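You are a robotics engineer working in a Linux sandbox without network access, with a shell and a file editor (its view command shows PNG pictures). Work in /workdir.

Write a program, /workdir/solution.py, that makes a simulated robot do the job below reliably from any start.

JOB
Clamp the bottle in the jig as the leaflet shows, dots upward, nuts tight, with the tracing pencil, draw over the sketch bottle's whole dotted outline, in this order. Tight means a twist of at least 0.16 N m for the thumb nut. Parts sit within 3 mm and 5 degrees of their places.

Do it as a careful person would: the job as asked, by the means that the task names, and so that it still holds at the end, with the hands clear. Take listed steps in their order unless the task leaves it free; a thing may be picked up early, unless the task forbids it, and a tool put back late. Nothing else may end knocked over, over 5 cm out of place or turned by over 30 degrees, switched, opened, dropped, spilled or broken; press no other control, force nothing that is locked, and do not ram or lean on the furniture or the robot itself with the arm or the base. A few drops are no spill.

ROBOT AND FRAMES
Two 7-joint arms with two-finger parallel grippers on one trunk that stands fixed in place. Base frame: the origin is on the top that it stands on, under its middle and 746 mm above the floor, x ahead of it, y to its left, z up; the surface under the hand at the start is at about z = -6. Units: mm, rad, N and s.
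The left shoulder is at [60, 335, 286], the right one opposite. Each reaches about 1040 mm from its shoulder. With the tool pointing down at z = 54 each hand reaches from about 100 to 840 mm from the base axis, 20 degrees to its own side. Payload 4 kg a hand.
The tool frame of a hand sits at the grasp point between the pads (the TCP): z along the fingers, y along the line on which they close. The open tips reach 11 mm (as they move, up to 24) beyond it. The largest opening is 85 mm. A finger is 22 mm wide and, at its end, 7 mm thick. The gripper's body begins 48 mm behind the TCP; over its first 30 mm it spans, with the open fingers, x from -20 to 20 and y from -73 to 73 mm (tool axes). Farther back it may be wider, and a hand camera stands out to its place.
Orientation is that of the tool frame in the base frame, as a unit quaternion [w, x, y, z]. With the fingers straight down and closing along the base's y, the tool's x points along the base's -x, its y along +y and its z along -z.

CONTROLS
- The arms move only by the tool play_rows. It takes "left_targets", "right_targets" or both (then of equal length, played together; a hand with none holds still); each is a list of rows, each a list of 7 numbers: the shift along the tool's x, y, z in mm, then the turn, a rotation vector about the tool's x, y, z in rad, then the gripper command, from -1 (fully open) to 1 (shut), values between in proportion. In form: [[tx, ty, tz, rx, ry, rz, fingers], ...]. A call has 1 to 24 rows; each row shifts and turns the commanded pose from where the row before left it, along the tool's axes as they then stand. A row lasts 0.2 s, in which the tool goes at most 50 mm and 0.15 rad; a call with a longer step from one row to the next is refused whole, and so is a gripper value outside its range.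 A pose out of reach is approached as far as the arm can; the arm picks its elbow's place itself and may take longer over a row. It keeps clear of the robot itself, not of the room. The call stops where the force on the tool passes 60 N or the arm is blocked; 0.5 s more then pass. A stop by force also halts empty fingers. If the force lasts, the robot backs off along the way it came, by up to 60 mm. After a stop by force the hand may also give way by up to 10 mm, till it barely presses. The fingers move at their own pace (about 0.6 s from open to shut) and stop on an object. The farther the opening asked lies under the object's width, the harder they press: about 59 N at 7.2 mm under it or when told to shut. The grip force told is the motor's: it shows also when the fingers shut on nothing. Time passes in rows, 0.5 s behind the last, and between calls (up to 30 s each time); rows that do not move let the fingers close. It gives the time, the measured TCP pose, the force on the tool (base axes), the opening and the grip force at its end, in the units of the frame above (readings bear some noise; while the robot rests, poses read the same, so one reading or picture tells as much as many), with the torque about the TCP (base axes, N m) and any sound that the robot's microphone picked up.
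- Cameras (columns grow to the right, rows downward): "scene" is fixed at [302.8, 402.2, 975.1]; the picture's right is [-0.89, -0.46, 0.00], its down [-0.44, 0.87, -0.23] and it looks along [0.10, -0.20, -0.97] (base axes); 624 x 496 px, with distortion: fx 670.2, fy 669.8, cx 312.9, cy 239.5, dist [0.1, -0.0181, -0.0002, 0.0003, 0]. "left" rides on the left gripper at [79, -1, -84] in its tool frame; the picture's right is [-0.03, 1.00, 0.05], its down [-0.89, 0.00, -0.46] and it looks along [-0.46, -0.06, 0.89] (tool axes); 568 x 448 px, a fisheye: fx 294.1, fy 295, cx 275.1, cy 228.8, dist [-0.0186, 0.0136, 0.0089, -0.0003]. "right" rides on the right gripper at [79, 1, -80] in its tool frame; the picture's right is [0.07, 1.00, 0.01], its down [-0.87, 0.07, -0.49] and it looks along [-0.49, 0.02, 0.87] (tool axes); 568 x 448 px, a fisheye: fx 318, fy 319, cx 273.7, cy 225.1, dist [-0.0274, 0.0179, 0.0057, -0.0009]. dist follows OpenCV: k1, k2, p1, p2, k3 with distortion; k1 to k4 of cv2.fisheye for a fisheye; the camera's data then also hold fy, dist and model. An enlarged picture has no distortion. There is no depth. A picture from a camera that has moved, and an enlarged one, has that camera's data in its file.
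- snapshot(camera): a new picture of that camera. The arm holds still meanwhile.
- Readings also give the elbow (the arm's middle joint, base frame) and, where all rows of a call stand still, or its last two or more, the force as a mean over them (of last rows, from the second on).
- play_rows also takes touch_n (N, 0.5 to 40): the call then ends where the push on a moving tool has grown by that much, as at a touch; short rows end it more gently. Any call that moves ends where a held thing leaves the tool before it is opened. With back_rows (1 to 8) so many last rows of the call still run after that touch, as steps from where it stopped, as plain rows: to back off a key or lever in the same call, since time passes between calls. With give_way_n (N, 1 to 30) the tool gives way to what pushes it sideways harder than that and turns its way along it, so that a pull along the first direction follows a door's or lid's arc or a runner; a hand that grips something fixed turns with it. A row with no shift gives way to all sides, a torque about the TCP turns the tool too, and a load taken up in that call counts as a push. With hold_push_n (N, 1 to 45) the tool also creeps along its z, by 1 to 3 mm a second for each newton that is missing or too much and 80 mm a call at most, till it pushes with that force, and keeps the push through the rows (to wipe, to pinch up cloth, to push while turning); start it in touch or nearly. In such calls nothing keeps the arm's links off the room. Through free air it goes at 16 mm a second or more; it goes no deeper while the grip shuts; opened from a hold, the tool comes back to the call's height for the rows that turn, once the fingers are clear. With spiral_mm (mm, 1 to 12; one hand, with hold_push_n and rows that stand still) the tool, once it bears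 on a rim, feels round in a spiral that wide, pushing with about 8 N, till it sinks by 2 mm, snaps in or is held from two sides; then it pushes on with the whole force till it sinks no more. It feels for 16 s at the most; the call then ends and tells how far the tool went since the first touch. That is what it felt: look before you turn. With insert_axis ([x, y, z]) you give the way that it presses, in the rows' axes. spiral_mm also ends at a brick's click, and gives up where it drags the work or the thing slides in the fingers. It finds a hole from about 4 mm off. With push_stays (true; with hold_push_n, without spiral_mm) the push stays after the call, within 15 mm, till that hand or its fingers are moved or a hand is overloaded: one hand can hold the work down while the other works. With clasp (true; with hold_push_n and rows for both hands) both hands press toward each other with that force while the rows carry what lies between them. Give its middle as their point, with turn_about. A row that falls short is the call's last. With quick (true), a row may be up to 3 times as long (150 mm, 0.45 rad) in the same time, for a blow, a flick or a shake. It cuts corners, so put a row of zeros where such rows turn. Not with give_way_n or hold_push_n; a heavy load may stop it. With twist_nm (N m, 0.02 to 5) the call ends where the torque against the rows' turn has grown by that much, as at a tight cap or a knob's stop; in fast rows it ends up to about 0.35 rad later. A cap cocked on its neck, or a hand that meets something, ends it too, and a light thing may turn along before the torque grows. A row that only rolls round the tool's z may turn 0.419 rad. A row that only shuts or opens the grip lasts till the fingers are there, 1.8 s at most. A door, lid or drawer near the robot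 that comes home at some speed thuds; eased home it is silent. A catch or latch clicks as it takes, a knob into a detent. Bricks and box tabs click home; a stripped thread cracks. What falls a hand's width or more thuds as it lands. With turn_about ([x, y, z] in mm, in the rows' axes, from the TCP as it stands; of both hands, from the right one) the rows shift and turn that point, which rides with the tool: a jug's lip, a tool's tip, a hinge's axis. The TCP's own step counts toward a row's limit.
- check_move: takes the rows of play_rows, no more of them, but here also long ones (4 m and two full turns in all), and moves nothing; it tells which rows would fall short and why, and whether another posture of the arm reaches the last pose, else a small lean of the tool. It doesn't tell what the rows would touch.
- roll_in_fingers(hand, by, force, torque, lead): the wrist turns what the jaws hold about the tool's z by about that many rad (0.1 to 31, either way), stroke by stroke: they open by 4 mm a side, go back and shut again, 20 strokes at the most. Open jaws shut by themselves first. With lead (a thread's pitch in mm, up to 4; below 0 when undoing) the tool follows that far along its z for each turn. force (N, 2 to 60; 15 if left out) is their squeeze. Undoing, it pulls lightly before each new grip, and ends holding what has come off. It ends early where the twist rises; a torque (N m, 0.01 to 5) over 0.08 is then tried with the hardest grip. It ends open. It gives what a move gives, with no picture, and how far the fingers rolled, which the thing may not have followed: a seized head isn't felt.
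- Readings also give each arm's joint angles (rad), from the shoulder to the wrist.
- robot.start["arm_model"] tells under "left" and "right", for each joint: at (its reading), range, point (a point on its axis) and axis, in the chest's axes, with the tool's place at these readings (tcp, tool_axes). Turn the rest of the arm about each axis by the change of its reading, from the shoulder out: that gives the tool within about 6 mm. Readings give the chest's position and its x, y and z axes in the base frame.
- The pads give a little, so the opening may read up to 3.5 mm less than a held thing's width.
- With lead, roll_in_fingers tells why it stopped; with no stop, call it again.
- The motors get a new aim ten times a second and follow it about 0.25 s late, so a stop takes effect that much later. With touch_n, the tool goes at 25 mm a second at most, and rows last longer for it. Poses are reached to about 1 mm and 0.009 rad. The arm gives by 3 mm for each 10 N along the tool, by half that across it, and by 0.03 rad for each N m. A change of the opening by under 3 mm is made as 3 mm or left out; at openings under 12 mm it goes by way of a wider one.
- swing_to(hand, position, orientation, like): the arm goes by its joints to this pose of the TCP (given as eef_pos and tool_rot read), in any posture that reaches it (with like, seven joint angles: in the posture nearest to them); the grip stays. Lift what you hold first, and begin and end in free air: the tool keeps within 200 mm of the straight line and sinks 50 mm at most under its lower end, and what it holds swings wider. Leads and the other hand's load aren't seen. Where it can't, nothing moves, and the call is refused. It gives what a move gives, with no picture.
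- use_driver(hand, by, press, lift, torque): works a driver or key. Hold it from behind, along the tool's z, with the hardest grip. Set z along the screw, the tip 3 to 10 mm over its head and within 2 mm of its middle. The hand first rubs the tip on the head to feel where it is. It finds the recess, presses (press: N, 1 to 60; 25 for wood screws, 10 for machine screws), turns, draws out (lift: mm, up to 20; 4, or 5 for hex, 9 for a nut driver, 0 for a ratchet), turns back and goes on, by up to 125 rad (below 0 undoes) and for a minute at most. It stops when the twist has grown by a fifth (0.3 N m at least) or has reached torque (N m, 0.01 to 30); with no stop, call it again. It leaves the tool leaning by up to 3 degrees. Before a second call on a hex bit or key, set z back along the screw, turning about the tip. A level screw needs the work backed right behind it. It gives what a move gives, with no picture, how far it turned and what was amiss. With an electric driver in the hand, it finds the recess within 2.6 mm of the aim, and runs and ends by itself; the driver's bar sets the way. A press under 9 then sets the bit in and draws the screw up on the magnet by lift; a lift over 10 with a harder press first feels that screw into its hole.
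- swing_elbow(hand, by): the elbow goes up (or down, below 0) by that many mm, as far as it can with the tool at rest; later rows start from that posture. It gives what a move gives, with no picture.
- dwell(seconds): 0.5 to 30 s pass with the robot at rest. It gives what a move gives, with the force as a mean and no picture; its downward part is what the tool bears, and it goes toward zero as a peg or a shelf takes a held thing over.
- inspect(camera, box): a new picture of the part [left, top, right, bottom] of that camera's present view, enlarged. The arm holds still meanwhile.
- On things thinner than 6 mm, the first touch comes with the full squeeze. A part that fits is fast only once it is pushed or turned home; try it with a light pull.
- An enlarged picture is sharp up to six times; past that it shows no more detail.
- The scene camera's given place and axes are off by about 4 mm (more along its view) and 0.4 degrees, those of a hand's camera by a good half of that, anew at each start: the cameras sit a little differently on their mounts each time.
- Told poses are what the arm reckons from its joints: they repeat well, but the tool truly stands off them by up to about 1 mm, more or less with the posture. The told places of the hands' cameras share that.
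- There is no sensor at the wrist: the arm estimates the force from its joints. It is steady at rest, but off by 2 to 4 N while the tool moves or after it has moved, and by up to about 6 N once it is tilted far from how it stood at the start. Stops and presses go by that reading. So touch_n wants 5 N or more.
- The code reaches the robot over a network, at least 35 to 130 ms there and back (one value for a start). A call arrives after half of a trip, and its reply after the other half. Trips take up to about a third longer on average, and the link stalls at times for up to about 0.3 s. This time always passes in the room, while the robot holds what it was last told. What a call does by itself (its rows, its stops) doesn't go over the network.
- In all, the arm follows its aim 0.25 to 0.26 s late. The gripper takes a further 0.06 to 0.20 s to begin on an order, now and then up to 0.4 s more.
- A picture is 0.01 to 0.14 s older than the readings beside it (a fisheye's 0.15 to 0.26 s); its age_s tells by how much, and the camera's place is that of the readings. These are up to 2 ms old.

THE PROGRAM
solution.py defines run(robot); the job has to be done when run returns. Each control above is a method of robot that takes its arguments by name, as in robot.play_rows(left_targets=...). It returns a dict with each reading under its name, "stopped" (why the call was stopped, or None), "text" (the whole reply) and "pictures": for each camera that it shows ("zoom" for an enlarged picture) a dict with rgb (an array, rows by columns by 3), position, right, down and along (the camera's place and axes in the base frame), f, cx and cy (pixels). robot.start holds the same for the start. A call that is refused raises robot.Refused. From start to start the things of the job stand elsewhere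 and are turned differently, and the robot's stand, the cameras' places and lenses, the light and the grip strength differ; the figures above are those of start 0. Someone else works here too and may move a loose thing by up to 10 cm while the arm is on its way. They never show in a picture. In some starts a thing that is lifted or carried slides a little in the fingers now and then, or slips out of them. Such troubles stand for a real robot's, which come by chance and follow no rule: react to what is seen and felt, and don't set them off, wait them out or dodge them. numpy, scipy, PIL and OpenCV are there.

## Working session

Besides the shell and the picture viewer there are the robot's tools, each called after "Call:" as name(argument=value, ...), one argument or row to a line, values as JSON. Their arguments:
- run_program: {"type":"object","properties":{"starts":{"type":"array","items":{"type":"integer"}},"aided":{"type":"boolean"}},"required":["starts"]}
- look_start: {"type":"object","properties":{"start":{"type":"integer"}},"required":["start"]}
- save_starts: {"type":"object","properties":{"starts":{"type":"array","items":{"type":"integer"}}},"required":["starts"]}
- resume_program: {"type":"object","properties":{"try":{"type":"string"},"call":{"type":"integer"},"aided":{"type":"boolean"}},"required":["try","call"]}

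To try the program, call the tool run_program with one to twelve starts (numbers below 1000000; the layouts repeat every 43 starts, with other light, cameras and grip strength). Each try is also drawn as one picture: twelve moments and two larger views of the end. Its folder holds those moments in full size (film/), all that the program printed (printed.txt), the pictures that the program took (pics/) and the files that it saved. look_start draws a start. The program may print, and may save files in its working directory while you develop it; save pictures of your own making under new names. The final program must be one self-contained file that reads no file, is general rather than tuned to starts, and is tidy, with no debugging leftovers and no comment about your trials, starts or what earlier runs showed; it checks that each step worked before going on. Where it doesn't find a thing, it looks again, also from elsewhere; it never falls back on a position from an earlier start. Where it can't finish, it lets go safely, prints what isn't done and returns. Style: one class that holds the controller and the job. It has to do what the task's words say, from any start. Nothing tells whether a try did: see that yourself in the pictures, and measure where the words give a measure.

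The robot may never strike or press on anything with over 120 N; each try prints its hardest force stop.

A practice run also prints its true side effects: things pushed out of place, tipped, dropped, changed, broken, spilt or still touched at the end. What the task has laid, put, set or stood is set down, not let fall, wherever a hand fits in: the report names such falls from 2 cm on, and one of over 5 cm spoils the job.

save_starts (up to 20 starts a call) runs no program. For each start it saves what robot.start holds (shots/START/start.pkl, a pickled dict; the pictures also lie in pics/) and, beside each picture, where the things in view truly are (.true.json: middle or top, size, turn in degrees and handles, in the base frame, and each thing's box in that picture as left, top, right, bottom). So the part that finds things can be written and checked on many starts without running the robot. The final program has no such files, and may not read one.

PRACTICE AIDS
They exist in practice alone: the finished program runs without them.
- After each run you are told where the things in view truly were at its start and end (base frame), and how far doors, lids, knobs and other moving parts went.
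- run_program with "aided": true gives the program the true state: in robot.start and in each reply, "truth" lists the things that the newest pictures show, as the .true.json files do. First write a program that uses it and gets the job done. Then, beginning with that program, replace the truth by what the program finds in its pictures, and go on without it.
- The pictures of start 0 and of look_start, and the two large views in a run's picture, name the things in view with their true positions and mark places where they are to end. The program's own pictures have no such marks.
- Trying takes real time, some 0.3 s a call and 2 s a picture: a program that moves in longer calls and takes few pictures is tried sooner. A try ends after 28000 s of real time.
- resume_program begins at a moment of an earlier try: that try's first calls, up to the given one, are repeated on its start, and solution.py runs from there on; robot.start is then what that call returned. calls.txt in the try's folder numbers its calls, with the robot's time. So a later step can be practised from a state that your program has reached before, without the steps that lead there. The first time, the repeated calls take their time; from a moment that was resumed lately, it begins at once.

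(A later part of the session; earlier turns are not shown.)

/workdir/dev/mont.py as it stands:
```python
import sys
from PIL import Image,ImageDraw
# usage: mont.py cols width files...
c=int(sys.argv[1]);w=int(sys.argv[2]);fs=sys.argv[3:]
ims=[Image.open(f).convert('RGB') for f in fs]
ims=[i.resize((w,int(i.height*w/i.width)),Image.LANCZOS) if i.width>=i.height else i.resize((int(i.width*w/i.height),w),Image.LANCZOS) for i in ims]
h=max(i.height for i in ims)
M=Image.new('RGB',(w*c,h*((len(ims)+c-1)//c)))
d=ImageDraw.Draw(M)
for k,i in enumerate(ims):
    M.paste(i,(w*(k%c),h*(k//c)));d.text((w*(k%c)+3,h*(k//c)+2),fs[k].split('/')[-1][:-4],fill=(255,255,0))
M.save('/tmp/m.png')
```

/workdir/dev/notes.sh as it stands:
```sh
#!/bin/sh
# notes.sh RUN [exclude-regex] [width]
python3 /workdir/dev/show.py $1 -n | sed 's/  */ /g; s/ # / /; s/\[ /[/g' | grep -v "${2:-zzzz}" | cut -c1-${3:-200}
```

Call:
run_program(
  starts=[374,375,376,378,379,381,383,384,386,389,393,398],
)

```text
start 374: the program ran to its end; ended at 2076 s after 1791 calls; force stops 0; side effects: none; picture: runs/043_start374/film.png
truly, at the start (base frame, mm): jig base middle [323.0, -329.0, 50.0], turned 19.0 degrees; belly chock middle [79.0, -142.0, 15.0], turned -59.0 degrees; neck chock middle [256.0, -104.0, 20.0], turned -81.0 degrees; sketch bottle middle [534.0, -527.0, 39.0], turned -20.0 degrees; clamp bar middle [404.0, -195.0, 12.0], turned 69.0 degrees; thumb nut middle [173.0, -229.0, 7.0], turned -53.0 degrees; thumb nut middle [244.0, 35.0, 7.0], turned -43.0 degrees; tracing pencil middle [564.0, -304.0, 68.0], turned 10.0 degrees; sketching leaflet middle [567.0, -16.0, 125.0], turned -45.0 degrees; pencil block middle [564.0, -304.0, 23.0], turned -33.0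 degrees; bottle rest middle [537.0, -518.0, 17.0], turned -110.0 degrees
truly, at the end (base frame, mm): jig base middle [325.0, -329.0, 50.0], turned 18.0 degrees; belly chock middle [368.0, -316.0, 35.0], turned -162.0 degrees; neck chock middle [263.0, -349.0, 40.0], turned -162.0 degrees; sketch bottle middle [326.0, -329.0, 60.0], turned 108.0 degrees; clamp bar middle [264.0, -349.0, 72.0], turned 18.0 degrees; thumb nut middle [252.0, -314.0, 91.0], turned -27.0 degrees; thumb nut middle [275.0, -384.0, 91.0], turned -43.0 degrees; tracing pencil middle [564.0, -305.0, 68.0], turned 95.0 degrees; pencil block middle [563.0, -304.0, 23.0], turned -33.0 degrees; bottle rest middle [537.0, -518.0, 17.0], turned -110.0 degrees; sketching leaflet middle [567.0, -16.0, 125.0], turned -45.0 degrees
The bottle is clamped, its outline is traced and the pencil is back in its block.

start 375: the program ran to its end; ended at 3042 s after 2606 calls; force stops 0; side effects: none; picture: runs/043_start375/film.png
truly, at the start (base frame, mm): jig base middle [172.0, 151.0, 40.0], turned -86.0 degrees; belly chock middle [266.0, 300.0, 5.0], turned -7.0 degrees; neck chock middle [336.0, 38.0, 10.0], turned -30.0 degrees; sketch bottle middle [126.0, -187.0, 29.0], turned -73.0 degrees; clamp bar middle [52.0, 159.0, 2.0], turned 146.0 degrees; thumb nut middle [286.0, 384.0, -3.0], turned 128.0 degrees; thumb nut middle [317.0, 152.0, -3.0], turned 59.0 degrees; tracing pencil middle [152.0, -48.0, 58.0], turned -12.0 degrees; sketching leaflet middle [502.0, 134.0, 115.0], turned -91.0 degrees; pencil block middle [152.0, -48.0, 13.0], turned -104.0 degrees; bottle rest middle [135.0, -184.0, 7.0], turned -163.0 degrees; art brush middle [512.0, -433.0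, 117.0], turned -20.0 degrees
truly, at the end (base frame, mm): jig base middle [200.0, 120.0, 40.0], turned -65.0 degrees; belly chock middle [220.0, 80.0, 25.0], turned 115.0 degrees; neck chock middle [173.0, 178.0, 30.0], turned -64.0 degrees; sketch bottle middle [201.0, 119.0, 50.0], turned 25.0 degrees; clamp bar middle [172.0, 179.0, 62.0], turned -65.0 degrees; thumb nut middle [139.0, 162.0, 81.0], turned 163.0 degrees; thumb nut middle [206.0, 194.0, 81.0], turned 0.0 degrees; tracing pencil middle [209.0, 100.0, 162.0], turned 90.0 degrees; pencil block middle [152.0, -47.0, 13.0], turned -104.0 degrees; sketching leaflet middle [502.0, 134.0, 115.0], turned -91.0 degrees; bottle rest middle [136.0, -186.0, 7.0], turned -163.0 degrees
CRASH e()
                                                                   ^^^^^^^^^^^^
<run_path>.Late

start 376: the program ran to its end; ended at 1872 s after 1661 calls; force stops 0; side effects: none; picture: runs/043_start376/film.png
truly, at the start (base frame, mm): jig base middle [228.0, -23.0, 46.0], turned 81.0 degrees; belly chock middle [170.0, 222.0, 11.0], turned -108.0 degrees; neck chock middle [376.0, 211.0, 16.0], turned -145.0 degrees; sketch bottle middle [218.0, -381.0, 35.0], turned -81.0 degrees; clamp bar middle [26.0, -138.0, 8.0], turned -107.0 degrees; thumb nut middle [411.0, -93.0, 3.0], turned -2.0 degrees; thumb nut middle [347.0, -11.0, 3.0], turned -79.0 degrees; tracing pencil middle [295.0, -218.0, 64.0], turned -144.0 degrees; sketching leaflet middle [563.0, -71.0, 130.0], turned -85.0 degrees; pencil block middle [295.0, -218.0, 19.0], turned -77.0 degrees; bottle rest middle [228.0, -380.0, 13.0], turned -171.0 degrees; acrylic tub middle [717.0, -462.0, 36.0], turned -157.0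 degrees; art brush middle [635.0, -639.0, 111.0], turned -16.0 degrees; art brush middle [638.0, -651.0, 113.0], turned -14.0 degrees; art brush middle [616.0, -665.0, 113.0], turned -94.0 degrees; art brush middle [627.0, -663.0, 113.0], turned -62.0 degrees
truly, at the end (base frame, mm): jig base middle [227.0, -22.0, 46.0], turned 80.0 degrees; belly chock middle [235.0, 21.0, 31.0], turned -100.0 degrees; neck chock middle [216.0, -87.0, 36.0], turned -100.0 degrees; sketch bottle middle [227.0, -21.0, 56.0], turned 170.0 degrees; clamp bar middle [216.0, -87.0, 68.0], turned -100.0 degrees; thumb nut middle [253.0, -93.0, 87.0], turned 81.0 degrees; thumb nut middle [180.0, -80.0, 87.0], turned 36.0 degrees; tracing pencil middle [294.0, -217.0, 64.0], turned 62.0 degrees; pencil block middle [294.0, -217.0, 19.0], turned -77.0 degrees; sketching leaflet middle [563.0, -71.0, 130.0], turned -85.0 degrees; bottle rest middle [227.0, -379.0, 13.0], turned -172.0 degrees
The bottle is clamped, its outline is traced and the pencil is back in its block.

start 378: the program ran to its end; ended at 2017 s after 1794 calls; force stops 0; side effects: none; picture: runs/043_start378/film.png
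truly, at the start (base frame, mm): jig base middle [243.0, -177.0, 47.0], turned -86.0 degrees; belly chock middle [108.0, -154.0, 12.0], turned -180.0 degrees; neck chock middle [370.0, -217.0, 17.0], turned 152.0 degrees; sketch bottle middle [210.0, -442.0, 35.0], turned -57.0 degrees; clamp bar middle [352.0, 96.0, 9.0], turned -96.0 degrees; thumb nut middle [379.0, -125.0, 4.0], turned 106.0 degrees; thumb nut middle [293.0, -22.0, 4.0], turned -111.0 degrees; tracing pencil middle [336.0, -401.0, 65.0], turned 172.0 degrees; pencil block middle [336.0, -401.0, 20.0], turned -64.0 degrees; sketching leaflet middle [576.0, -106.0, 137.0], turned -91.0 degrees; bottle rest middle [218.0, -437.0, 14.0], turned -147.0 degrees
truly, at the end (base frame, mm): jig base middle [244.0, -176.0, 47.0], turned -86.0 degrees; belly chock middle [247.0, -220.0, 32.0], turned 93.0 degrees; neck chock middle [240.0, -112.0, 37.0], turned 93.0 degrees; sketch bottle middle [244.0, -177.0, 56.0], turned 4.0 degrees; clamp bar middle [240.0, -111.0, 69.0], turned 94.0 degrees; thumb nut middle [203.0, -114.0, 88.0], turned -2.0 degrees; thumb nut middle [277.0, -109.0, 88.0], turned 142.0 degrees; tracing pencil middle [337.0, -402.0, 65.0], turned -162.0 degrees; pencil block middle [336.0, -401.0, 20.0], turned -64.0 degrees; bottle rest middle [218.0, -437.0, 14.0], turned -147.0 degrees; sketching leaflet middle [576.0, -106.0, 137.0], turned -91.0 degrees
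The bottle is clamped, its outline is traced and the pencil is back in its block.

start 379: the program ran to its end; ended at 1762 s after 1596 calls; force stops 0; side effects: none; picture: runs/043_start379/film.png
truly, at the start (base frame, mm): jig base middle [371.0, -178.0, 46.0], turned 90.0 degrees; belly chock middle [106.0, -50.0, 11.0], turned -38.0 degrees; neck chock middle [370.0, -448.0, 16.0], turned 47.0 degrees; sketch bottle middle [629.0, -414.0, 35.0], turned -76.0 degrees; clamp bar middle [176.0, -96.0, 8.0], turned -42.0 degrees; thumb nut middle [183.0, -230.0, 3.0], turned -14.0 degrees; thumb nut middle [253.0, -67.0, 3.0], turned -120.0 degrees; tracing pencil middle [515.0, -293.0, 64.0], turned -156.0 degrees; sketching leaflet middle [570.0, -7.0, 133.0], turned -37.0 degrees; bottle rest middle [639.0, -411.0, 13.0], turned -166.0 degrees; pencil block middle [515.0, -293.0, 19.0], turned -77.0 degrees
truly, at the end (base frame, mm): jig base middle [371.0, -178.0, 46.0], turned 89.0 degrees; belly chock middle [371.0, -134.0, 31.0], turned -91.0 degrees; neck chock middle [370.0, -243.0, 36.0], turned 89.0 degrees; sketch bottle middle [370.0, -177.0, 56.0], turned 179.0 degrees; clamp bar middle [370.0, -243.0, 68.0], turned 89.0 degrees; thumb nut middle [333.0, -242.0, 87.0], turned 124.0 degrees; thumb nut middle [407.0, -243.0, 87.0], turned -45.0 degrees; tracing pencil middle [513.0, -291.0, 64.0], turned -170.0 degrees; pencil block middle [514.0, -291.0, 19.0], turned -77.0 degrees; sketching leaflet middle [570.0, -7.0, 133.0], turned -37.0 degrees
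The bottle is clamped, its outline is traced and the pencil is back in its block.

start 381: the program ran to its end; ended at 1846 s after 1689 calls; force stops 0; side effects: none; picture: runs/043_start381/film.png
truly, at the start (base frame, mm): jig base middle [322.0, 120.0, 44.0], turned 58.0 degrees; belly chock middle [116.0, 205.0, 9.0], turned -90.0 degrees; neck chock middle [441.0, 428.0, 14.0], turned 26.0 degrees; sketch bottle middle [104.0, -118.0, 33.0], turned -109.0 degrees; clamp bar middle [480.0, 251.0, 6.0], turned 82.0 degrees; thumb nut middle [323.0, 476.0, 1.0], turned 6.0 degrees; thumb nut middle [492.0, 339.0, 1.0], turned -34.0 degrees; tracing pencil middle [228.0, -24.0, 62.0], turned 15.0 degrees; sketching leaflet middle [588.0, 76.0, 121.0], turned -130.0 degrees; pencil block middle [228.0, -24.0, 17.0], turned -151.0 degrees; bottle rest middle [113.0, -121.0, 11.0], turned 161.0 degrees
truly, at the end (base frame, mm): jig base middle [323.0, 119.0, 44.0], turned 59.0 degrees; belly chock middle [346.0, 157.0, 29.0], turned 59.0 degrees; neck chock middle [289.0, 63.0, 34.0], turned -121.0 degrees; sketch bottle middle [323.0, 120.0, 54.0], turned 148.0 degrees; clamp bar middle [289.0, 63.0, 66.0], turned 59.0 degrees; thumb nut middle [257.0, 83.0, 85.0], turned 49.0 degrees; thumb nut middle [320.0, 44.0, 85.0], turned 7.0 degrees; tracing pencil middle [229.0, -24.0, 62.0], turned 57.0 degrees; pencil block middle [229.0, -24.0, 17.0], turned -151.0 degrees; sketching leaflet middle [588.0, 76.0, 121.0], turned -130.0 degrees; bottle rest middle [113.0, -120.0, 11.0], turned 161.0 degrees
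The bottle is clamped, its outline is traced and the pencil is back in its block.

start 383: the program ran to its end; ended at 371 s after 300 calls; force stops 0; side effects: none; picture: runs/043_start383/film.png
truly, at the start (base frame, mm): jig base middle [320.0, -197.0, 48.0], turned 71.0 degrees; belly chock middle [420.0, -375.0, 13.0], turned 56.0 degrees; neck chock middle [161.0, -119.0, 18.0], turned 116.0 degrees; sketch bottle middle [544.0, -447.0, 37.0], turned -28.0 degrees; clamp bar middle [150.0, 19.0, 10.0], turned 71.0 degrees; thumb nut middle [116.0, -60.0, 5.0], turned 109.0 degrees; thumb nut middle [260.0, -58.0, 5.0], turned 171.0 degrees; tracing pencil middle [503.0, -259.0, 66.0], turned -48.0 degrees; sketching leaflet middle [548.0, 13.0, 138.0], turned -56.0 degrees; bottle rest middle [548.0, -439.0, 15.0], turned -118.0 degrees; pencil block middle [503.0, -259.0, 21.0], turned -36.0 degrees
truly, at the end (base frame, mm): jig base middle [320.0, -197.0, 48.0], turned 71.0 degrees; belly chock middle [334.0, -155.0, 33.0], turned 71.0 degrees; neck chock middle [181.0, 160.0, 44.0], turned -45.0 degrees; sketch bottle middle [544.0, -447.0, 37.0], turned -28.0 degrees; clamp bar middle [149.0, 21.0, 10.0], turned 73.0 degrees; thumb nut middle [116.0, -60.0, 5.0], turned 109.0 degrees; thumb nut middle [260.0, -58.0, 5.0], turned 171.0 degrees; tracing pencil middle [503.0, -259.0, 66.0], turned -48.0 degrees; sketching leaflet middle [548.0, 13.0, 138.0], turned -56.0 degrees
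Stopped, as there is no clear way for the right hand. Not done: fitting the neck chock, fitting the sketch bottle, turning the dots upward, fitting the clamp bar, fitting the first thumb nut, fitting the second thumb nut, tightening the first thumb nut, tightening the second thumb nut, tracing the outline, putting the pencil back, checking the bottle.

start 384: the program ran to its end; ended at 2404 s after 2094 calls; force stops 0; side effects: none; picture: runs/043_start384/film.png
truly, at the start (base frame, mm): jig base middle [280.0, -289.0, 46.0], turned 180.0 degrees; belly chock middle [306.0, -96.0, 11.0], turned 113.0 degrees; neck chock middle [171.0, -146.0, 16.0], turned -88.0 degrees; sketch bottle middle [602.0, -428.0, 35.0], turned -18.0 degrees; clamp bar middle [437.0, -376.0, 8.0], turned -58.0 degrees; thumb nut middle [264.0, 5.0, 3.0], turned -160.0 degrees; thumb nut middle [429.0, -131.0, 3.0], turned 58.0 degrees; tracing pencil middle [475.0, -210.0, 64.0], turned -170.0 degrees; bottle rest middle [605.0, -419.0, 13.0], turned -108.0 degrees; sketching leaflet middle [573.0, -19.0, 126.0], turned -47.0 degrees; pencil block middle [475.0, -210.0, 19.0], turned -45.0 degrees
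truly, at the end (base frame, mm): jig base middle [279.0, -288.0, 46.0], turned 180.0 degrees; belly chock middle [235.0, -287.0, 31.0], turned 180.0 degrees; neck chock middle [345.0, -288.0, 36.0], turned 180.0 degrees; sketch bottle middle [278.0, -287.0, 56.0], turned -90.0 degrees; clamp bar middle [345.0, -287.0, 68.0], turned 180.0 degrees; thumb nut middle [344.0, -251.0, 87.0], turned 59.0 degrees; thumb nut middle [344.0, -325.0, 87.0], turned -143.0 degrees; tracing pencil middle [473.0, -210.0, 64.0], turned -132.0 degrees; pencil block middle [474.0, -210.0, 19.0], turned -45.0 degrees; sketching leaflet middle [573.0, -19.0, 126.0], turned -47.0 degrees; bottle rest middle [604.0, -419.0, 13.0], turned -108.0 degrees
The bottle is clamped, its outline is traced and the pencil is back in its block.

start 386: the program ran to its end; ended at 475 s after 434 calls; force stops 0; side effects: none; picture: runs/043_start386/film.png
truly, at the start (base frame, mm): jig base middle [215.0, -168.0, 43.0], turned -82.0 degrees; belly chock middle [361.0, -166.0, 8.0], turned -154.0 degrees; neck chock middle [38.0, -194.0, 13.0], turned 13.0 degrees; sketch bottle middle [134.0, -451.0, 31.0], turned -109.0 degrees; clamp bar middle [245.0, 153.0, 5.0], turned 104.0 degrees; thumb nut middle [340.0, -9.0, 0.0], turned -101.0 degrees; thumb nut middle [376.0, 60.0, 0.0], turned -9.0 degrees; tracing pencil middle [292.0, -371.0, 61.0], turned 153.0 degrees; sketching leaflet middle [561.0, -150.0, 131.0], turned -78.0 degrees; pencil block middle [292.0, -371.0, 16.0], turned -111.0 degrees; bottle rest middle [143.0, -454.0, 10.0], turned 161.0 degrees; acrylic tub middle [736.0, -519.0, 31.0], turned -149.0 degrees; art brush middle [622.0, -801.0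, 125.0], turned -150.0 degrees; art brush middle [630.0, -811.0, 125.0], turned -118.0 degrees
truly, at the end (base frame, mm): jig base middle [215.0, -168.0, 43.0], turned -82.0 degrees; belly chock middle [222.0, -212.0, 28.0], turned 99.0 degrees; neck chock middle [206.0, -104.0, 33.0], turned -82.0 degrees; sketch bottle middle [94.0, 163.0, 17.0], turned -62.0 degrees; clamp bar middle [245.0, 153.0, 5.0], turned 104.0 degrees; thumb nut middle [340.0, -9.0, 0.0], turned -101.0 degrees; thumb nut middle [376.0, 60.0, 0.0], turned -9.0 degrees; tracing pencil middle [292.0, -371.0, 61.0], turned 153.0 degrees
Stopped, as the sketch bottle doesn't sit in the fingers as it should. Not done: fitting the sketch bottle, turning the dots upward, fitting the clamp bar, fitting the first thumb nut, fitting the second thumb nut, tightening the first thumb nut, tightening the second thumb nut, tracing the outline, putting the pencil back, checking the bottle.

start 389: the program ran to its end; ended at 2131 s after 1964 calls; force stops 0; side effects: none; picture: runs/043_start389/film.png
truly, at the start (base frame, mm): jig base middle [181.0, -77.0, 44.0], turned 112.0 degrees; belly chock middle [300.0, 180.0, 9.0], turned -136.0 degrees; neck chock middle [95.0, 203.0, 14.0], turned 164.0 degrees; sketch bottle middle [246.0, -376.0, 33.0], turned -76.0 degrees; clamp bar middle [201.0, -287.0, 6.0], turned 68.0 degrees; thumb nut middle [373.0, -10.0, 1.0], turned -155.0 degrees; thumb nut middle [467.0, 212.0, 1.0], turned -130.0 degrees; tracing pencil middle [385.0, -206.0, 62.0], turned -172.0 degrees; sketching leaflet middle [559.0, -27.0, 119.0], turned -101.0 degrees; pencil block middle [385.0, -206.0, 17.0], turned -62.0 degrees; bottle rest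 middle [255.0, -374.0, 11.0], turned -166.0 degrees; art brush middle [678.0, -645.0, 124.0], turned -49.0 degrees; sketching brush holder middle [664.0, -629.0, 71.0], turned -67.0 degrees
truly, at the end (base frame, mm): jig base middle [181.0, -77.0, 44.0], turned 112.0 degrees; belly chock middle [164.0, -36.0, 29.0], turned -68.0 degrees; neck chock middle [205.0, -137.0, 34.0], turned -68.0 degrees; sketch bottle middle [180.0, -76.0, 54.0], turned -158.0 degrees; clamp bar middle [205.0, -137.0, 66.0], turned 112.0 degrees; thumb nut middle [170.0, -151.0, 85.0], turned -26.0 degrees; thumb nut middle [239.0, -123.0, 85.0], turned -40.0 degrees; tracing pencil middle [384.0, -206.0, 62.0], turned 41.0 degrees; pencil block middle [385.0, -206.0, 17.0], turned -62.0 degrees; bottle rest middle [255.0, -374.0, 11.0], turned -166.0 degrees
The bottle is clamped, its outline is traced and the pencil is back in its block.

start 393: the program ran to its end; ended at 2272 s after 1916 calls; force stops 0; side effects: none; picture: runs/043_start393/film.png
truly, at the start (base frame, mm): jig base middle [217.0, 13.0, 49.0], turned 147.0 degrees; belly chock middle [404.0, 240.0, 14.0], turned -75.0 degrees; neck chock middle [350.0, 118.0, 19.0], turned -39.0 degrees; sketch bottle middle [-58.0, -193.0, 38.0], turned -144.0 degrees; clamp bar middle [162.0, -136.0, 11.0], turned -34.0 degrees; thumb nut middle [114.0, 167.0, 6.0], turned -38.0 degrees; thumb nut middle [55.0, 128.0, 6.0], turned 36.0 degrees; tracing pencil middle [31.0, -122.0, 67.0], turned -145.0 degrees; sketching leaflet middle [433.0, -196.0, 134.0], turned -112.0 degrees
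truly, at the end (base frame, mm): jig base middle [216.0, 12.0, 49.0], turned 147.0 degrees; belly chock middle [178.0, 36.0, 34.0], turned 147.0 degrees; neck chock middle [270.0, -24.0, 39.0], turned 147.0 degrees; sketch bottle middle [215.0, 12.0, 59.0], turned -123.0 degrees; clamp bar middle [271.0, -24.0, 71.0], turned 147.0 degrees; thumb nut middle [250.0, -55.0, 90.0], turned 88.0 degrees; thumb nut middle [290.0, 7.0, 90.0], turned 167.0 degrees; tracing pencil middle [31.0, -121.0, 67.0], turned 35.0 degrees; pencil block middle [31.0, -121.0, 22.0], turned 176.0 degrees; bottle rest middle [-52.0, -201.0, 16.0], turned 126.0 degrees; sketching leaflet middle [433.0, -196.0, 134.0], turned -112.0 degrees; sketching brush holder middle [33.0, -627.0, 77.0], turned -177.0 degrees
The bottle is clamped, its outline is traced and the pencil is back in its block.

start 398: the program ran to its end; ended at 2056 s after 1777 calls; force stops 0; side effects: none; picture: runs/043_start398/film.png
truly, at the start (base frame, mm): jig base middle [298.0, -322.0, 47.0], turned -177.0 degrees; belly chock middle [367.0, -96.0, 12.0], turned -124.0 degrees; neck chock middle [230.0, -102.0, 17.0], turned -45.0 degrees; sketch bottle middle [484.0, -491.0, 36.0], turned -10.0 degrees; clamp bar middle [616.0, -551.0, 9.0], turned -44.0 degrees; thumb nut middle [394.0, -173.0, 4.0], turned -39.0 degrees; thumb nut middle [210.0, 13.0, 4.0], turned 112.0 degrees; tracing pencil middle [531.0, -248.0, 65.0], turned -109.0 degrees; sketching leaflet middle [547.0, -54.0, 133.0], turned -42.0 degrees; bottle rest middle [485.0, -482.0, 14.0], turned -100.0 degrees; pencil block middle [531.0, -248.0, 20.0], turned -69.0 degrees
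truly, at the end (base frame, mm): jig base middle [298.0, -324.0, 47.0], turned -177.0 degrees; belly chock middle [254.0, -327.0, 32.0], turned -177.0 degrees; neck chock middle [363.0, -320.0, 37.0], turned -177.0 degrees; sketch bottle middle [297.0, -324.0, 57.0], turned -86.0 degrees; clamp bar middle [363.0, -320.0, 69.0], turned -177.0 degrees; thumb nut middle [365.0, -357.0, 88.0], turned 158.0 degrees; thumb nut middle [361.0, -283.0, 88.0], turned -32.0 degrees; tracing pencil middle [532.0, -248.0, 65.0], turned 137.0 degrees; bottle rest middle [485.0, -482.0, 14.0], turned -100.0 degrees; pencil block middle [532.0, -248.0, 20.0], turned -69.0 degrees
The bottle is clamped, its outline is traced and the pencil is back in its block.
```

```bash
cd /workdir/dev; export OMP_NUM_THREADS=1; for s in 374 375 376 378 379 381 383 384 386 389 393 398; do echo "== $s"; ./notes.sh 043_start$s | grep -E "TROUBLE|shift|relay| tight |bottle [0-9]+ " | cut -c1-100 | tr '\n' ';'; echo; done; grep -c leant ../runs/043*/spy.jsonl | grep -v ":0"; grep -c '"swing_to"' ../runs/043*/spy.jsonl | grep -v ":0"; grep -E "FAIL|\[" /tmp/kin101.txt /tmp/kin1.txt | grep -E "FAIL|: " | cut -c1-250; wc -l /tmp/kin101.txt /tmp/kin1.txt
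```

```text
== 374
288 bottle 44 -0.3 -5.3;315 bottle 44 -0.3 -0.5;784 tight 0.3632795698924732;1015 tight 0.362325693459766;1056 bottle 44 1.4 -5.5;1086 bottle 44 -0.1 -0.0;1789 bottle 44 0.1 -0.9;
== 375
223 TROUBLE the belly chock doesn't sit in the fingers as it should;394 bottle 27 1.3 -34.7;432 bottle 39 -0.3 -29.3;456 bottle 32 -0.3 -30.7;486 bottle 38 -0.2 -29.4;513 bottle 41 0.0 -25.3;537 bottle 40 -0.2 -28.8;561 bottle 38 -0.3 -29.8;599 bottle 30 -0.1 -31.8;626 bottle 39 0.0 -28.9;664 bottle 44 -0.1 -21.0;688 bottle 44 -0.1 -17.6;726 bottle 44 -0.4 -2.5;986 TROUBLE the second thumb nut doesn't go into its place;1314 tight 0.352835749557906;1337 shift jig base 140.67723535190382 True;1371 TROUBLE there is no room to turn the second thumb nut;1827 tight 0.3101837261350141;1859 bottle 44 0.2 -5.1;1898 bottle 44 -0.2 1.9;
== 376
254 bottle 44 -0.0 2.9;280 bottle 44 -0.2 -0.8;667 tight 0.32682224025974027;894 tight 0.3532211065475743;920 bottle 44 1.0 -5.3;949 bottle 44 0.1 -0.2;1659 bottle 44 -0.0 -0.7;
== 378
173 TROUBLE the fingers missed the neck chock;315 bottle 44 1.0 1.3;700 tight 0.3515148566689906;899 tight 0.387985103132162;935 bottle 44 1.7 -5.1;961 bottle 44 -0.0 1.1;1792 bottle 43 0.2 1.1;
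== 379
263 bottle 44 0.0 -3.2;288 bottle 44 -0.5 -2.6;674 tight 0.3096247993579454;875 tight 0.340029571822331;908 bottle 44 5.5 -5.3;935 bottle 44 -0.3 0.5;1595 bottle 44 0.7 0.1;
== 381
330 bottle 44 -0.2 -4.1;359 bottle 44 -0.4 -0.9;717 tight 0.31669709052083683;890 tight 0.3956146179401993;913 bottle 44 0.9 -5.1;944 bottle 44 -0.4 -0.3;1687 bottle 44 0.3 -0.7;
== 383
161 TROUBLE the neck chock slipped out of the fingers;178 relay neck chock 12.57808768537543 [-0.71 -0.71 0. 194.14 174.14 50.99];196 relay neck chock 30 [-0.71 -0.71 0. 194.14 174.14 50.99];211 relay neck chock -8.686203512593789 [0. 0. 1. 80. 160. 4.99];278 relay neck chock 5.6604162629366215 [0. 0. 1. 80. 160. 4.99];278 TROUBLE there is no clear way for the right hand;281 relay neck chock -24.33958373706338 [0. 0. 1. 80. 160. 4.99];281 TROUBLE there is no clear way for the right hand;284 relay neck chock -54.33958373706338 [0. 0. 1. 80. 160. 4.99];284 TROUBLE there is no clear way for the right hand;
== 384
154 TROUBLE the belly chock slipped out of the fingers;236 TROUBLE the belly chock slipped out of the fingers;271 relay belly chock -1.08515111422723 [-0.71 -0.71 0. 230.61 170.61 49.41];293 relay belly chock 6.986008758965795 [-0.71 -0.71 0. 230.61 170.61 49.41];303 relay belly chock 5.777790612025045 [0. 0. 1. 220. 160. 3.41];333 relay belly chock 14.621616225905 [0. 0. 1. 220. 160. 3.41];573 bottle 44 -0.2 -2.6;629 bottle 44 -0.4 0.1;1024 tight 0.3366625873526994;1257 tight 0.31982811361033014;1285 bottle 44 4.0 -5.5;1334 bottle 44 -0.4 -0.2;2039 bottle 44 -0.7 -9.3;2092 bottle 44 -0.4 -2.2;
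== 386
139 TROUBLE the fingers missed the belly chock;375 TROUBLE the sketch bottle doesn't sit in the fingers as it should;383 TROUBLE the sketch bottle doesn't sit in the fingers as it should;392 TROUBLE the sketch bottle doesn't sit in the fingers as it should;400 TROUBLE the sketch bottle doesn't sit in the fingers as it should;
== 389
154 TROUBLE the belly chock slipped out of the fingers;445 bottle 44 -0.6 -0.9;896 tight 0.34497452416044627;1185 tight 0.30611484561611135;1213 bottle 44 2.8 -5.3;1254 bottle 44 -0.2 -0.2;1962 bottle 44 -0.1 -0.7;
== 393
350 bottle 44 -0.5 -4.5;375 bottle 44 -0.4 0.9;791 tight 0.33002809233449476;1012 tight 0.3120731707317073;1054 bottle 44 0.7 9.3;1095 bottle 44 -0.1 0.3;1915 bottle 44 -0.1 -0.2;
== 398
99 TROUBLE the fingers missed the belly chock;341 bottle 44 -0.1 -5.6;371 bottle 44 -0.2 -1.3;748 tight 0.32613975636766335;1010 tight 0.3013902804934089;1037 bottle 44 3.6 -4.8;1077 bottle 44 0.0 -0.3;1741 bottle 44 -0.3 -4.4;1774 bottle 44 0.1 -0.2;
../runs/043_start374/spy.jsonl:4
../runs/043_start383/spy.jsonl:3
../runs/043_start398/spy.jsonl:3
../runs/043_start378/spy.jsonl:2
/tmp/kin101.txt:0/101 sim 306 cpu 52  true 99 worst 3 upset first thumb nut 2 relay first thumb nut 2 [fitti first thumb nut: ar way for the left hand] relay first thumb nut -8 FAIL
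/tmp/kin101.txt:5/101 sim 111 cpu 185  true 99 worst 4 upset belly chock 3 relay belly chock 18 relay belly chock 30 relay belly chock -2 FAIL
/tmp/kin101.txt:11/101 sim 916 cpu 491  true 99 worst 22 upset belly chock 2 relay belly chock 3*7 relay belly chock 19 relay belly chock 22*6 FAIL
/tmp/kin101.txt:12/101 sim 316 cpu 73  true 99 worst 6 upset first thumb nut 2 relay first thumb nut 15 relay first thumb nut 30 relay first thumb nut -inf*11 FAIL
/tmp/kin101.txt:    j.poses[n]=flat_pose(*F[rng.integers(len(F))],j.table,rng.uniform(0,7))@S[k]
/tmp/kin101.txt:    for s,bad in p.imap(one,[(i,seed) for i in ids or range(43)]):
/tmp/kin1.txt:15/1 sim 982 cpu 73 r-17/5/P r-23/5/P r-3 PAST true 14 worst -6 shift jig base 127 [tightsecond thumb nut: urn the second thumb nut]
/tmp/kin1.txt:22/1 sim 787 cpu 90 r1/9/B r28/9/B r10 true 99 worst 2 shift jig base 157 [tight first thumb nut: turn the first thumb nut]
/tmp/kin1.txt:31/1 sim 1032 cpu 158 r-11/5/B PAST r-6/5/P PAST l8 true 12 worst -6 shift jig base 136 [tightsecond thumb nut: urn the second thumb nut]
  36 /tmp/kin101.txt
  43 /tmp/kin1.txt
  79 total
```

```bash
cd /workdir/dev; ./notes.sh 043_start383 "try" | sed -n '/STEP fitting the neck/,$p' | cut -c1-160 | head -50; ./notes.sh 043_start386 "try" | sed -n '/STEP fitting the sketch/,$p' | cut -c1-160 | head -60
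```

```text
131 STEP fitting the neck chock 125
131 plan neck chock 27.0 left 20
147 sight neck chock 0.98 [-1.41 -0.14 -0.83] [-0. 0. -0.11]
149 sight neck chock 0.96 [-0.02 -0.01 0.04] [-0. 0. -0.01]
161 TROUBLE the neck chock slipped out of the fingers
162 saved trouble1.pkl
164 STEP fitting the neck chock 177
169 sight jig base 0.88 [-0.28 0.01 0.14] [-0. -0. -0.16]
171 sight jig base 0.87 [0.01 -0.01 0.02] [-0. -0. 0.01]
172 sight neck chock 0.09 [-11.4 7.4 -1.24] [0.15 0.04 -3.37]
175 look left [168.09 -119.02 -2.01] pics/203_left.png
178 identify neck chock 0.75
178 relay neck chock 12.57808768537543 [-0.71 -0.71 0. 194.14 174.14 50.99]
178 plan neck chock 12.57808768537543 left 20
187 sight neck chock 0.99 [0.5 1.09 0.54] [-0. 0.01 -0. ]
189 sight neck chock 0.99 [0.13 -0.15 -0.05] [-0. -0.01 -0. ]
196 relay neck chock 30 [-0.71 -0.71 0. 194.14 174.14 50.99]
196 plan neck chock 30 left 0
208 in hand neck chock [0.98, 0.99] [0.1 0.65 0.27] [-0.33 -0.03 0.31]
211 relay neck chock -8.686203512593789 [0. 0. 1. 80. 160. 4.99]
211 plan neck chock -8.686203512593789 right 20
266 sight neck chock 0.98 [1.48 0.45 0.18] [0.2 -0. -0. ]
268 sight neck chock 0.98 [0.07 0.02 -0.01] [-0.02 0. 0. ]
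278 relay neck chock 5.6604162629366215 [0. 0. 1. 80. 160. 4.99]
278 plan neck chock 5.6604162629366215 right 0
278 TROUBLE there is no clear way for the right hand
279 saved trouble2.pkl
281 STEP fitting the neck chock 330
281 relay neck chock -24.33958373706338 [0. 0. 1. 80. 160. 4.99]
281 plan neck chock -24.33958373706338 right 0
281 TROUBLE there is no clear way for the right hand
282 saved trouble3.pkl
284 STEP fitting the neck chock 344
284 relay neck chock -54.33958373706338 [0. 0. 1. 80. 160. 4.99]
284 plan neck chock -54.33958373706338 right 0
284 TROUBLE there is no clear way for the right hand
285 saved trouble4.pkl
292 in hand neck chock [0.2, 0.3] [-3.79 0.17 2.74] [0.08 2.34 -0.04]
300 saved end.pkl
321 STEP fitting the sketch bottle 351
321 plan sketch bottle 7.302284396407792 right 20
337 sight sketch bottle 0.95 [-0.24 0.54 1.12] [0. 0. -0.04]
339 sight sketch bottle 0.95 [-0.01 0.01 -0.06] [0. 0. -0.01]
372 sight jig base 0.63 [-0.45 -0.28 0.19] [-0. 0. -0.21]
374 sight jig base 0.6 [-0.02 -0.02 0. ] [-0. 0. -0.02]
375 in hand sketch bottle [0.3, 0.3] [2.13 0.48 0.89] [-0.18 -0.92 -0.32]
375 TROUBLE the sketch bottle doesn't sit in the fingers as it should
376 saved trouble2.pkl
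377 STEP fitting the sketch bottle 418
380 sight jig base 0.66 [-0.04 0.45 0.04] [0. 0. 0.29]
382 sight jig base 0.69 [-0.01 0.02 0.04] [0. 0. 0.01]
383 in hand sketch bottle [0.31, 0.36] [1.53 0.62 -1.52] [-0.06 0.2 -0.06]
383 TROUBLE the sketch bottle doesn't sit in the fingers as it should
384 saved trouble3.pkl
386 STEP fitting the sketch bottle 427
389 sight jig base 0.67 [-0.08 -0.3 -0.44] [-0. 0. -0.22]
391 sight jig base 0.65 [-0. -0.02 -0.02] [-0. 0. 0.]
392 in hand sketch bottle [0.33, 0.21] [-1.24 0.6 -0.52] [0.09 1.57 0.22]
392 TROUBLE the sketch bottle doesn't sit in the fingers as it should
393 saved trouble4.pkl
394 STEP fitting the sketch bottle 435
397 sight jig base 0.83 [0.22 -0.03 0.43] [-0. 0. -0.03]
399 sight jig base 0.84 [0. -0.01 0.07] [-0. -0. 0.02]
400 in hand sketch bottle [0.36, 0.34] [0.94 0.69 -1.07] [-0.04 0.95 -0.02]
400 TROUBLE the sketch bottle doesn't sit in the fingers as it should
425 in hand sketch bottle [0.55, 0.26] [1.14 0.17 -1.79] [0.17 -0.63 0.36]
434 saved end.pkl
```

```bash
cd /workdir/dev; export OMP_NUM_THREADS=1; python3 - <<'E'
import json
for e in map(json.loads,open('/workdir/runs/043_start386/spy.jsonl')):
    if e['n'] in(339,375,383,400,425) and 'r' in e:print(e['n'],e['r'].get('file'),e['kw'])
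E
python3 mont.py 3 500 $(python3 - <<'E'
import json
for e in map(json.loads,open('/workdir/runs/043_start386/spy.jsonl')):
    if e['n'] in(375,400,425) and 'r' in e:print('/workdir/runs/043_start386/'+e['r'].get('file'))
E
)
```

```text
339 pics/379_zoom.png {'camera': 'right', 'box': [215, 48, 351, 346]}
375 pics/417_zoom.png {'camera': 'right', 'box': [135, 46, 381, 448]}
383 pics/425_zoom.png {'camera': 'right', 'box': [135, 46, 381, 448]}
400 pics/443_zoom.png {'camera': 'right', 'box': [135, 46, 381, 448]}
425 pics/469_zoom.png {'camera': 'right', 'box': [135, 46, 381, 448]}
```

View /tmp/m.png

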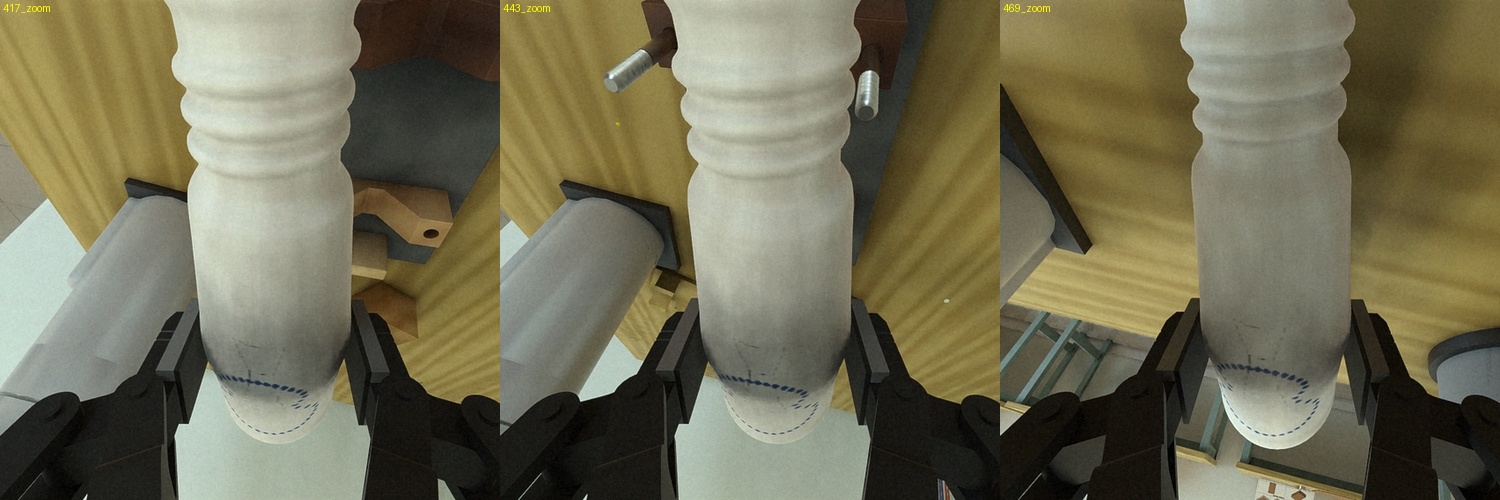

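```bash
cd /workdir/dev; export OMP_NUM_THREADS=1; for d in ../runs/04[13]_*; do r=$(basename $d); echo -n "${r#*start}: "; ./notes.sh $r | grep "in hand sketch" | head -2 | sed 's/.*bottle //; s/\] \[[^[]*$/]/' | tr '\n' ';'; echo; done; ./notes.sh 043_start375 try | grep -B3 -A6 "223 TROUBLE" | cut -c1-150; python3 - <<'E'
import json,glob
for d in sorted(glob.glob('/workdir/runs/043*')):
    for e in map(json.loads,open(d+'/spy.jsonl')):
        for k in e.get('r',{}):
            if 'leant' in k:print(d[-3:],e['n'],e['call'],k,e['r'].get('stopped'))
E
```

```text
349: [0.96, 0.96] [-0.27 -0.26 0.57];[0.97, 0.97] [0.02 -0.02 -0.07];
350: [0.88, 0.88] [0.4 0.18 0.28];[0.87, 0.86] [-0.12 -0.03 -0.31];
353: [0.97, 0.97] [0.04 0.08 0.67];[0.98, 0.98] [0.03 0. -0.1 ];
355: [0.88, 0.89] [-0.36 -0.13 -0.25];[0.91, 0.91] [0.01 -0.03 -0.05];
358: [0.92, 0.91] [-0.46 0.51 0.35];[0.94, 0.94] [0.07 -0.02 -0.16];
360: [0.89, 0.9] [-0.43 0.06 -0.35];[0.88, 0.88] [0.03 -0.02 -0.13];
364: [0.92, 0.87] [-0.44 0.06 0.26];[0.93, 0.93] [-0. 0. -0.07];
367: [0.76, 0.88] [-5.48 -0.13 0.61];[0.9, 0.9] [-0.01 -0.04 -0.04];
368: [0.94, 0.94] [-0.13 -0.09 0.1 ];[0.97, 0.97] [-0.03 -0.02 -0.06];
370: [0.97, 0.97] [0.54 0.14 0.64];[0.96, 0.97] [0.08 -0.05 -0.33];
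371: [0.96, 0.96] [0.94 -0.15 0.92];[0.99, 0.99] [-0. -0. 0.01];
372: [0.97, 0.96] [-0.54 -0.34 0.06];[0.97, 0.97] [0.03 0.01 -0.05];
374: [0.11, 0.97] [-5.88 -0.06 1.87];[0.99, 0.99] [-0.01 -0.01 -0.09];
375: [0.28, 0.6] [-0.83 0.3 -2.75];[0.77, 0.77] [0.39 0.35 1.39];
376: [0.91, 0.91] [4.22 0.02 -0.76];[0.92, 0.92] [0.06 -0.04 0.04];
378: [0.96, 0.96] [1.15 -0.16 0.89];[0.95, 0.95] [0.07 -0.02 -0.19];
379: [0.82, 0.81] [0.11 -0.08 -0.53];[0.87, 0.87] [-0.04 -0.17 0.71];
381: [0.99, 0.99] [0.7 0.48 0.59];[0.99, 0.99] [0.01 -0.04 -0. ];
383: 
384: [0.91, 0.92] [-0.67 0.04 0.38];[0.91, 0.9] [-0.01 -0.02 -0.07];
386: [0.3, 0.3] [2.13 0.48 0.89];[0.31, 0.36] [1.53 0.62 -1.52];
389: [0.89, 0.89] [-0.38 0.03 0.8 ];[0.89, 0.88] [0.02 -0.03 -0.04];
393: [0.91, 0.91] [3.09 0.22 5.73];[0.92, 0.91] [0.14 -0.02 0.21];
398: [0.87, 0.87] [0.17 0.15 0.04];[0.87, 0.87] [-0. -0.02 -0.08];
219 sight jig base 0.87 [0.34 -3.6 -2.85] [0. -0. 0.41]
221 sight jig base 0.86 [-0.02 -0.01 0.1 ] [0. -0. 0.]
223 in hand belly chock [0.34, 0.26] [0.74 1.09 -1.2 ] [0.66 0.01 0.38]
223 TROUBLE the belly chock doesn't sit in the fingers as it should
224 saved trouble1.pkl
226 STEP fitting the belly chock 242
240 sight jig base 0.93 [-3.62 5.39 -0.04] [-0. -0. -0.]
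242 sight jig base 0.93 [-0.03 -0.02 0.07] [-0. -0. -0.]
244 in hand belly chock [0.52, 0.27] [0.56 0.87 -0.82] [1.13 -0.36 0.75]
247 in hand belly chock [0.95, 0.95] [-0.02 0.48 0.02] [1.01 0.06 -0.93]
374 210 swing_elbow the left upper arm leant on something, up to 22 N None
374 211 play_rows the left upper arm leant on something, up to 59 N stopped in row 2 (left hand): the arm was blocked (upper arm on something outside); the commanded pose is now the measured one
374 212 swing_elbow the left upper arm leant on something, up to 4 N None
374 213 play_rows the left upper arm leant on something, up to 28 N None
383 236 play_rows the left wrist leant on something, up to 51 N stopped in row 2 (left hand): the arm was blocked (hand on something outside); the commanded pose is now the measured one
383 237 swing_elbow the left wrist leant on something, up to 7 N None
383 238 play_rows the left wrist leant on something, up to 7 N None
398 810 play_rows the left upper arm leant on something, up to 37 N stopped in row 2 (left hand): the arm was blocked (upper arm on something outside); the commanded pose is now the measured one
398 811 swing_elbow the left upper arm leant on something, up to 15 N None
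398 812 play_rows the left upper arm leant on something, up to 22 N stopped in row 2 (left hand): the arm was blocked (upper arm on something outside); the commanded pose is now the measured one
```

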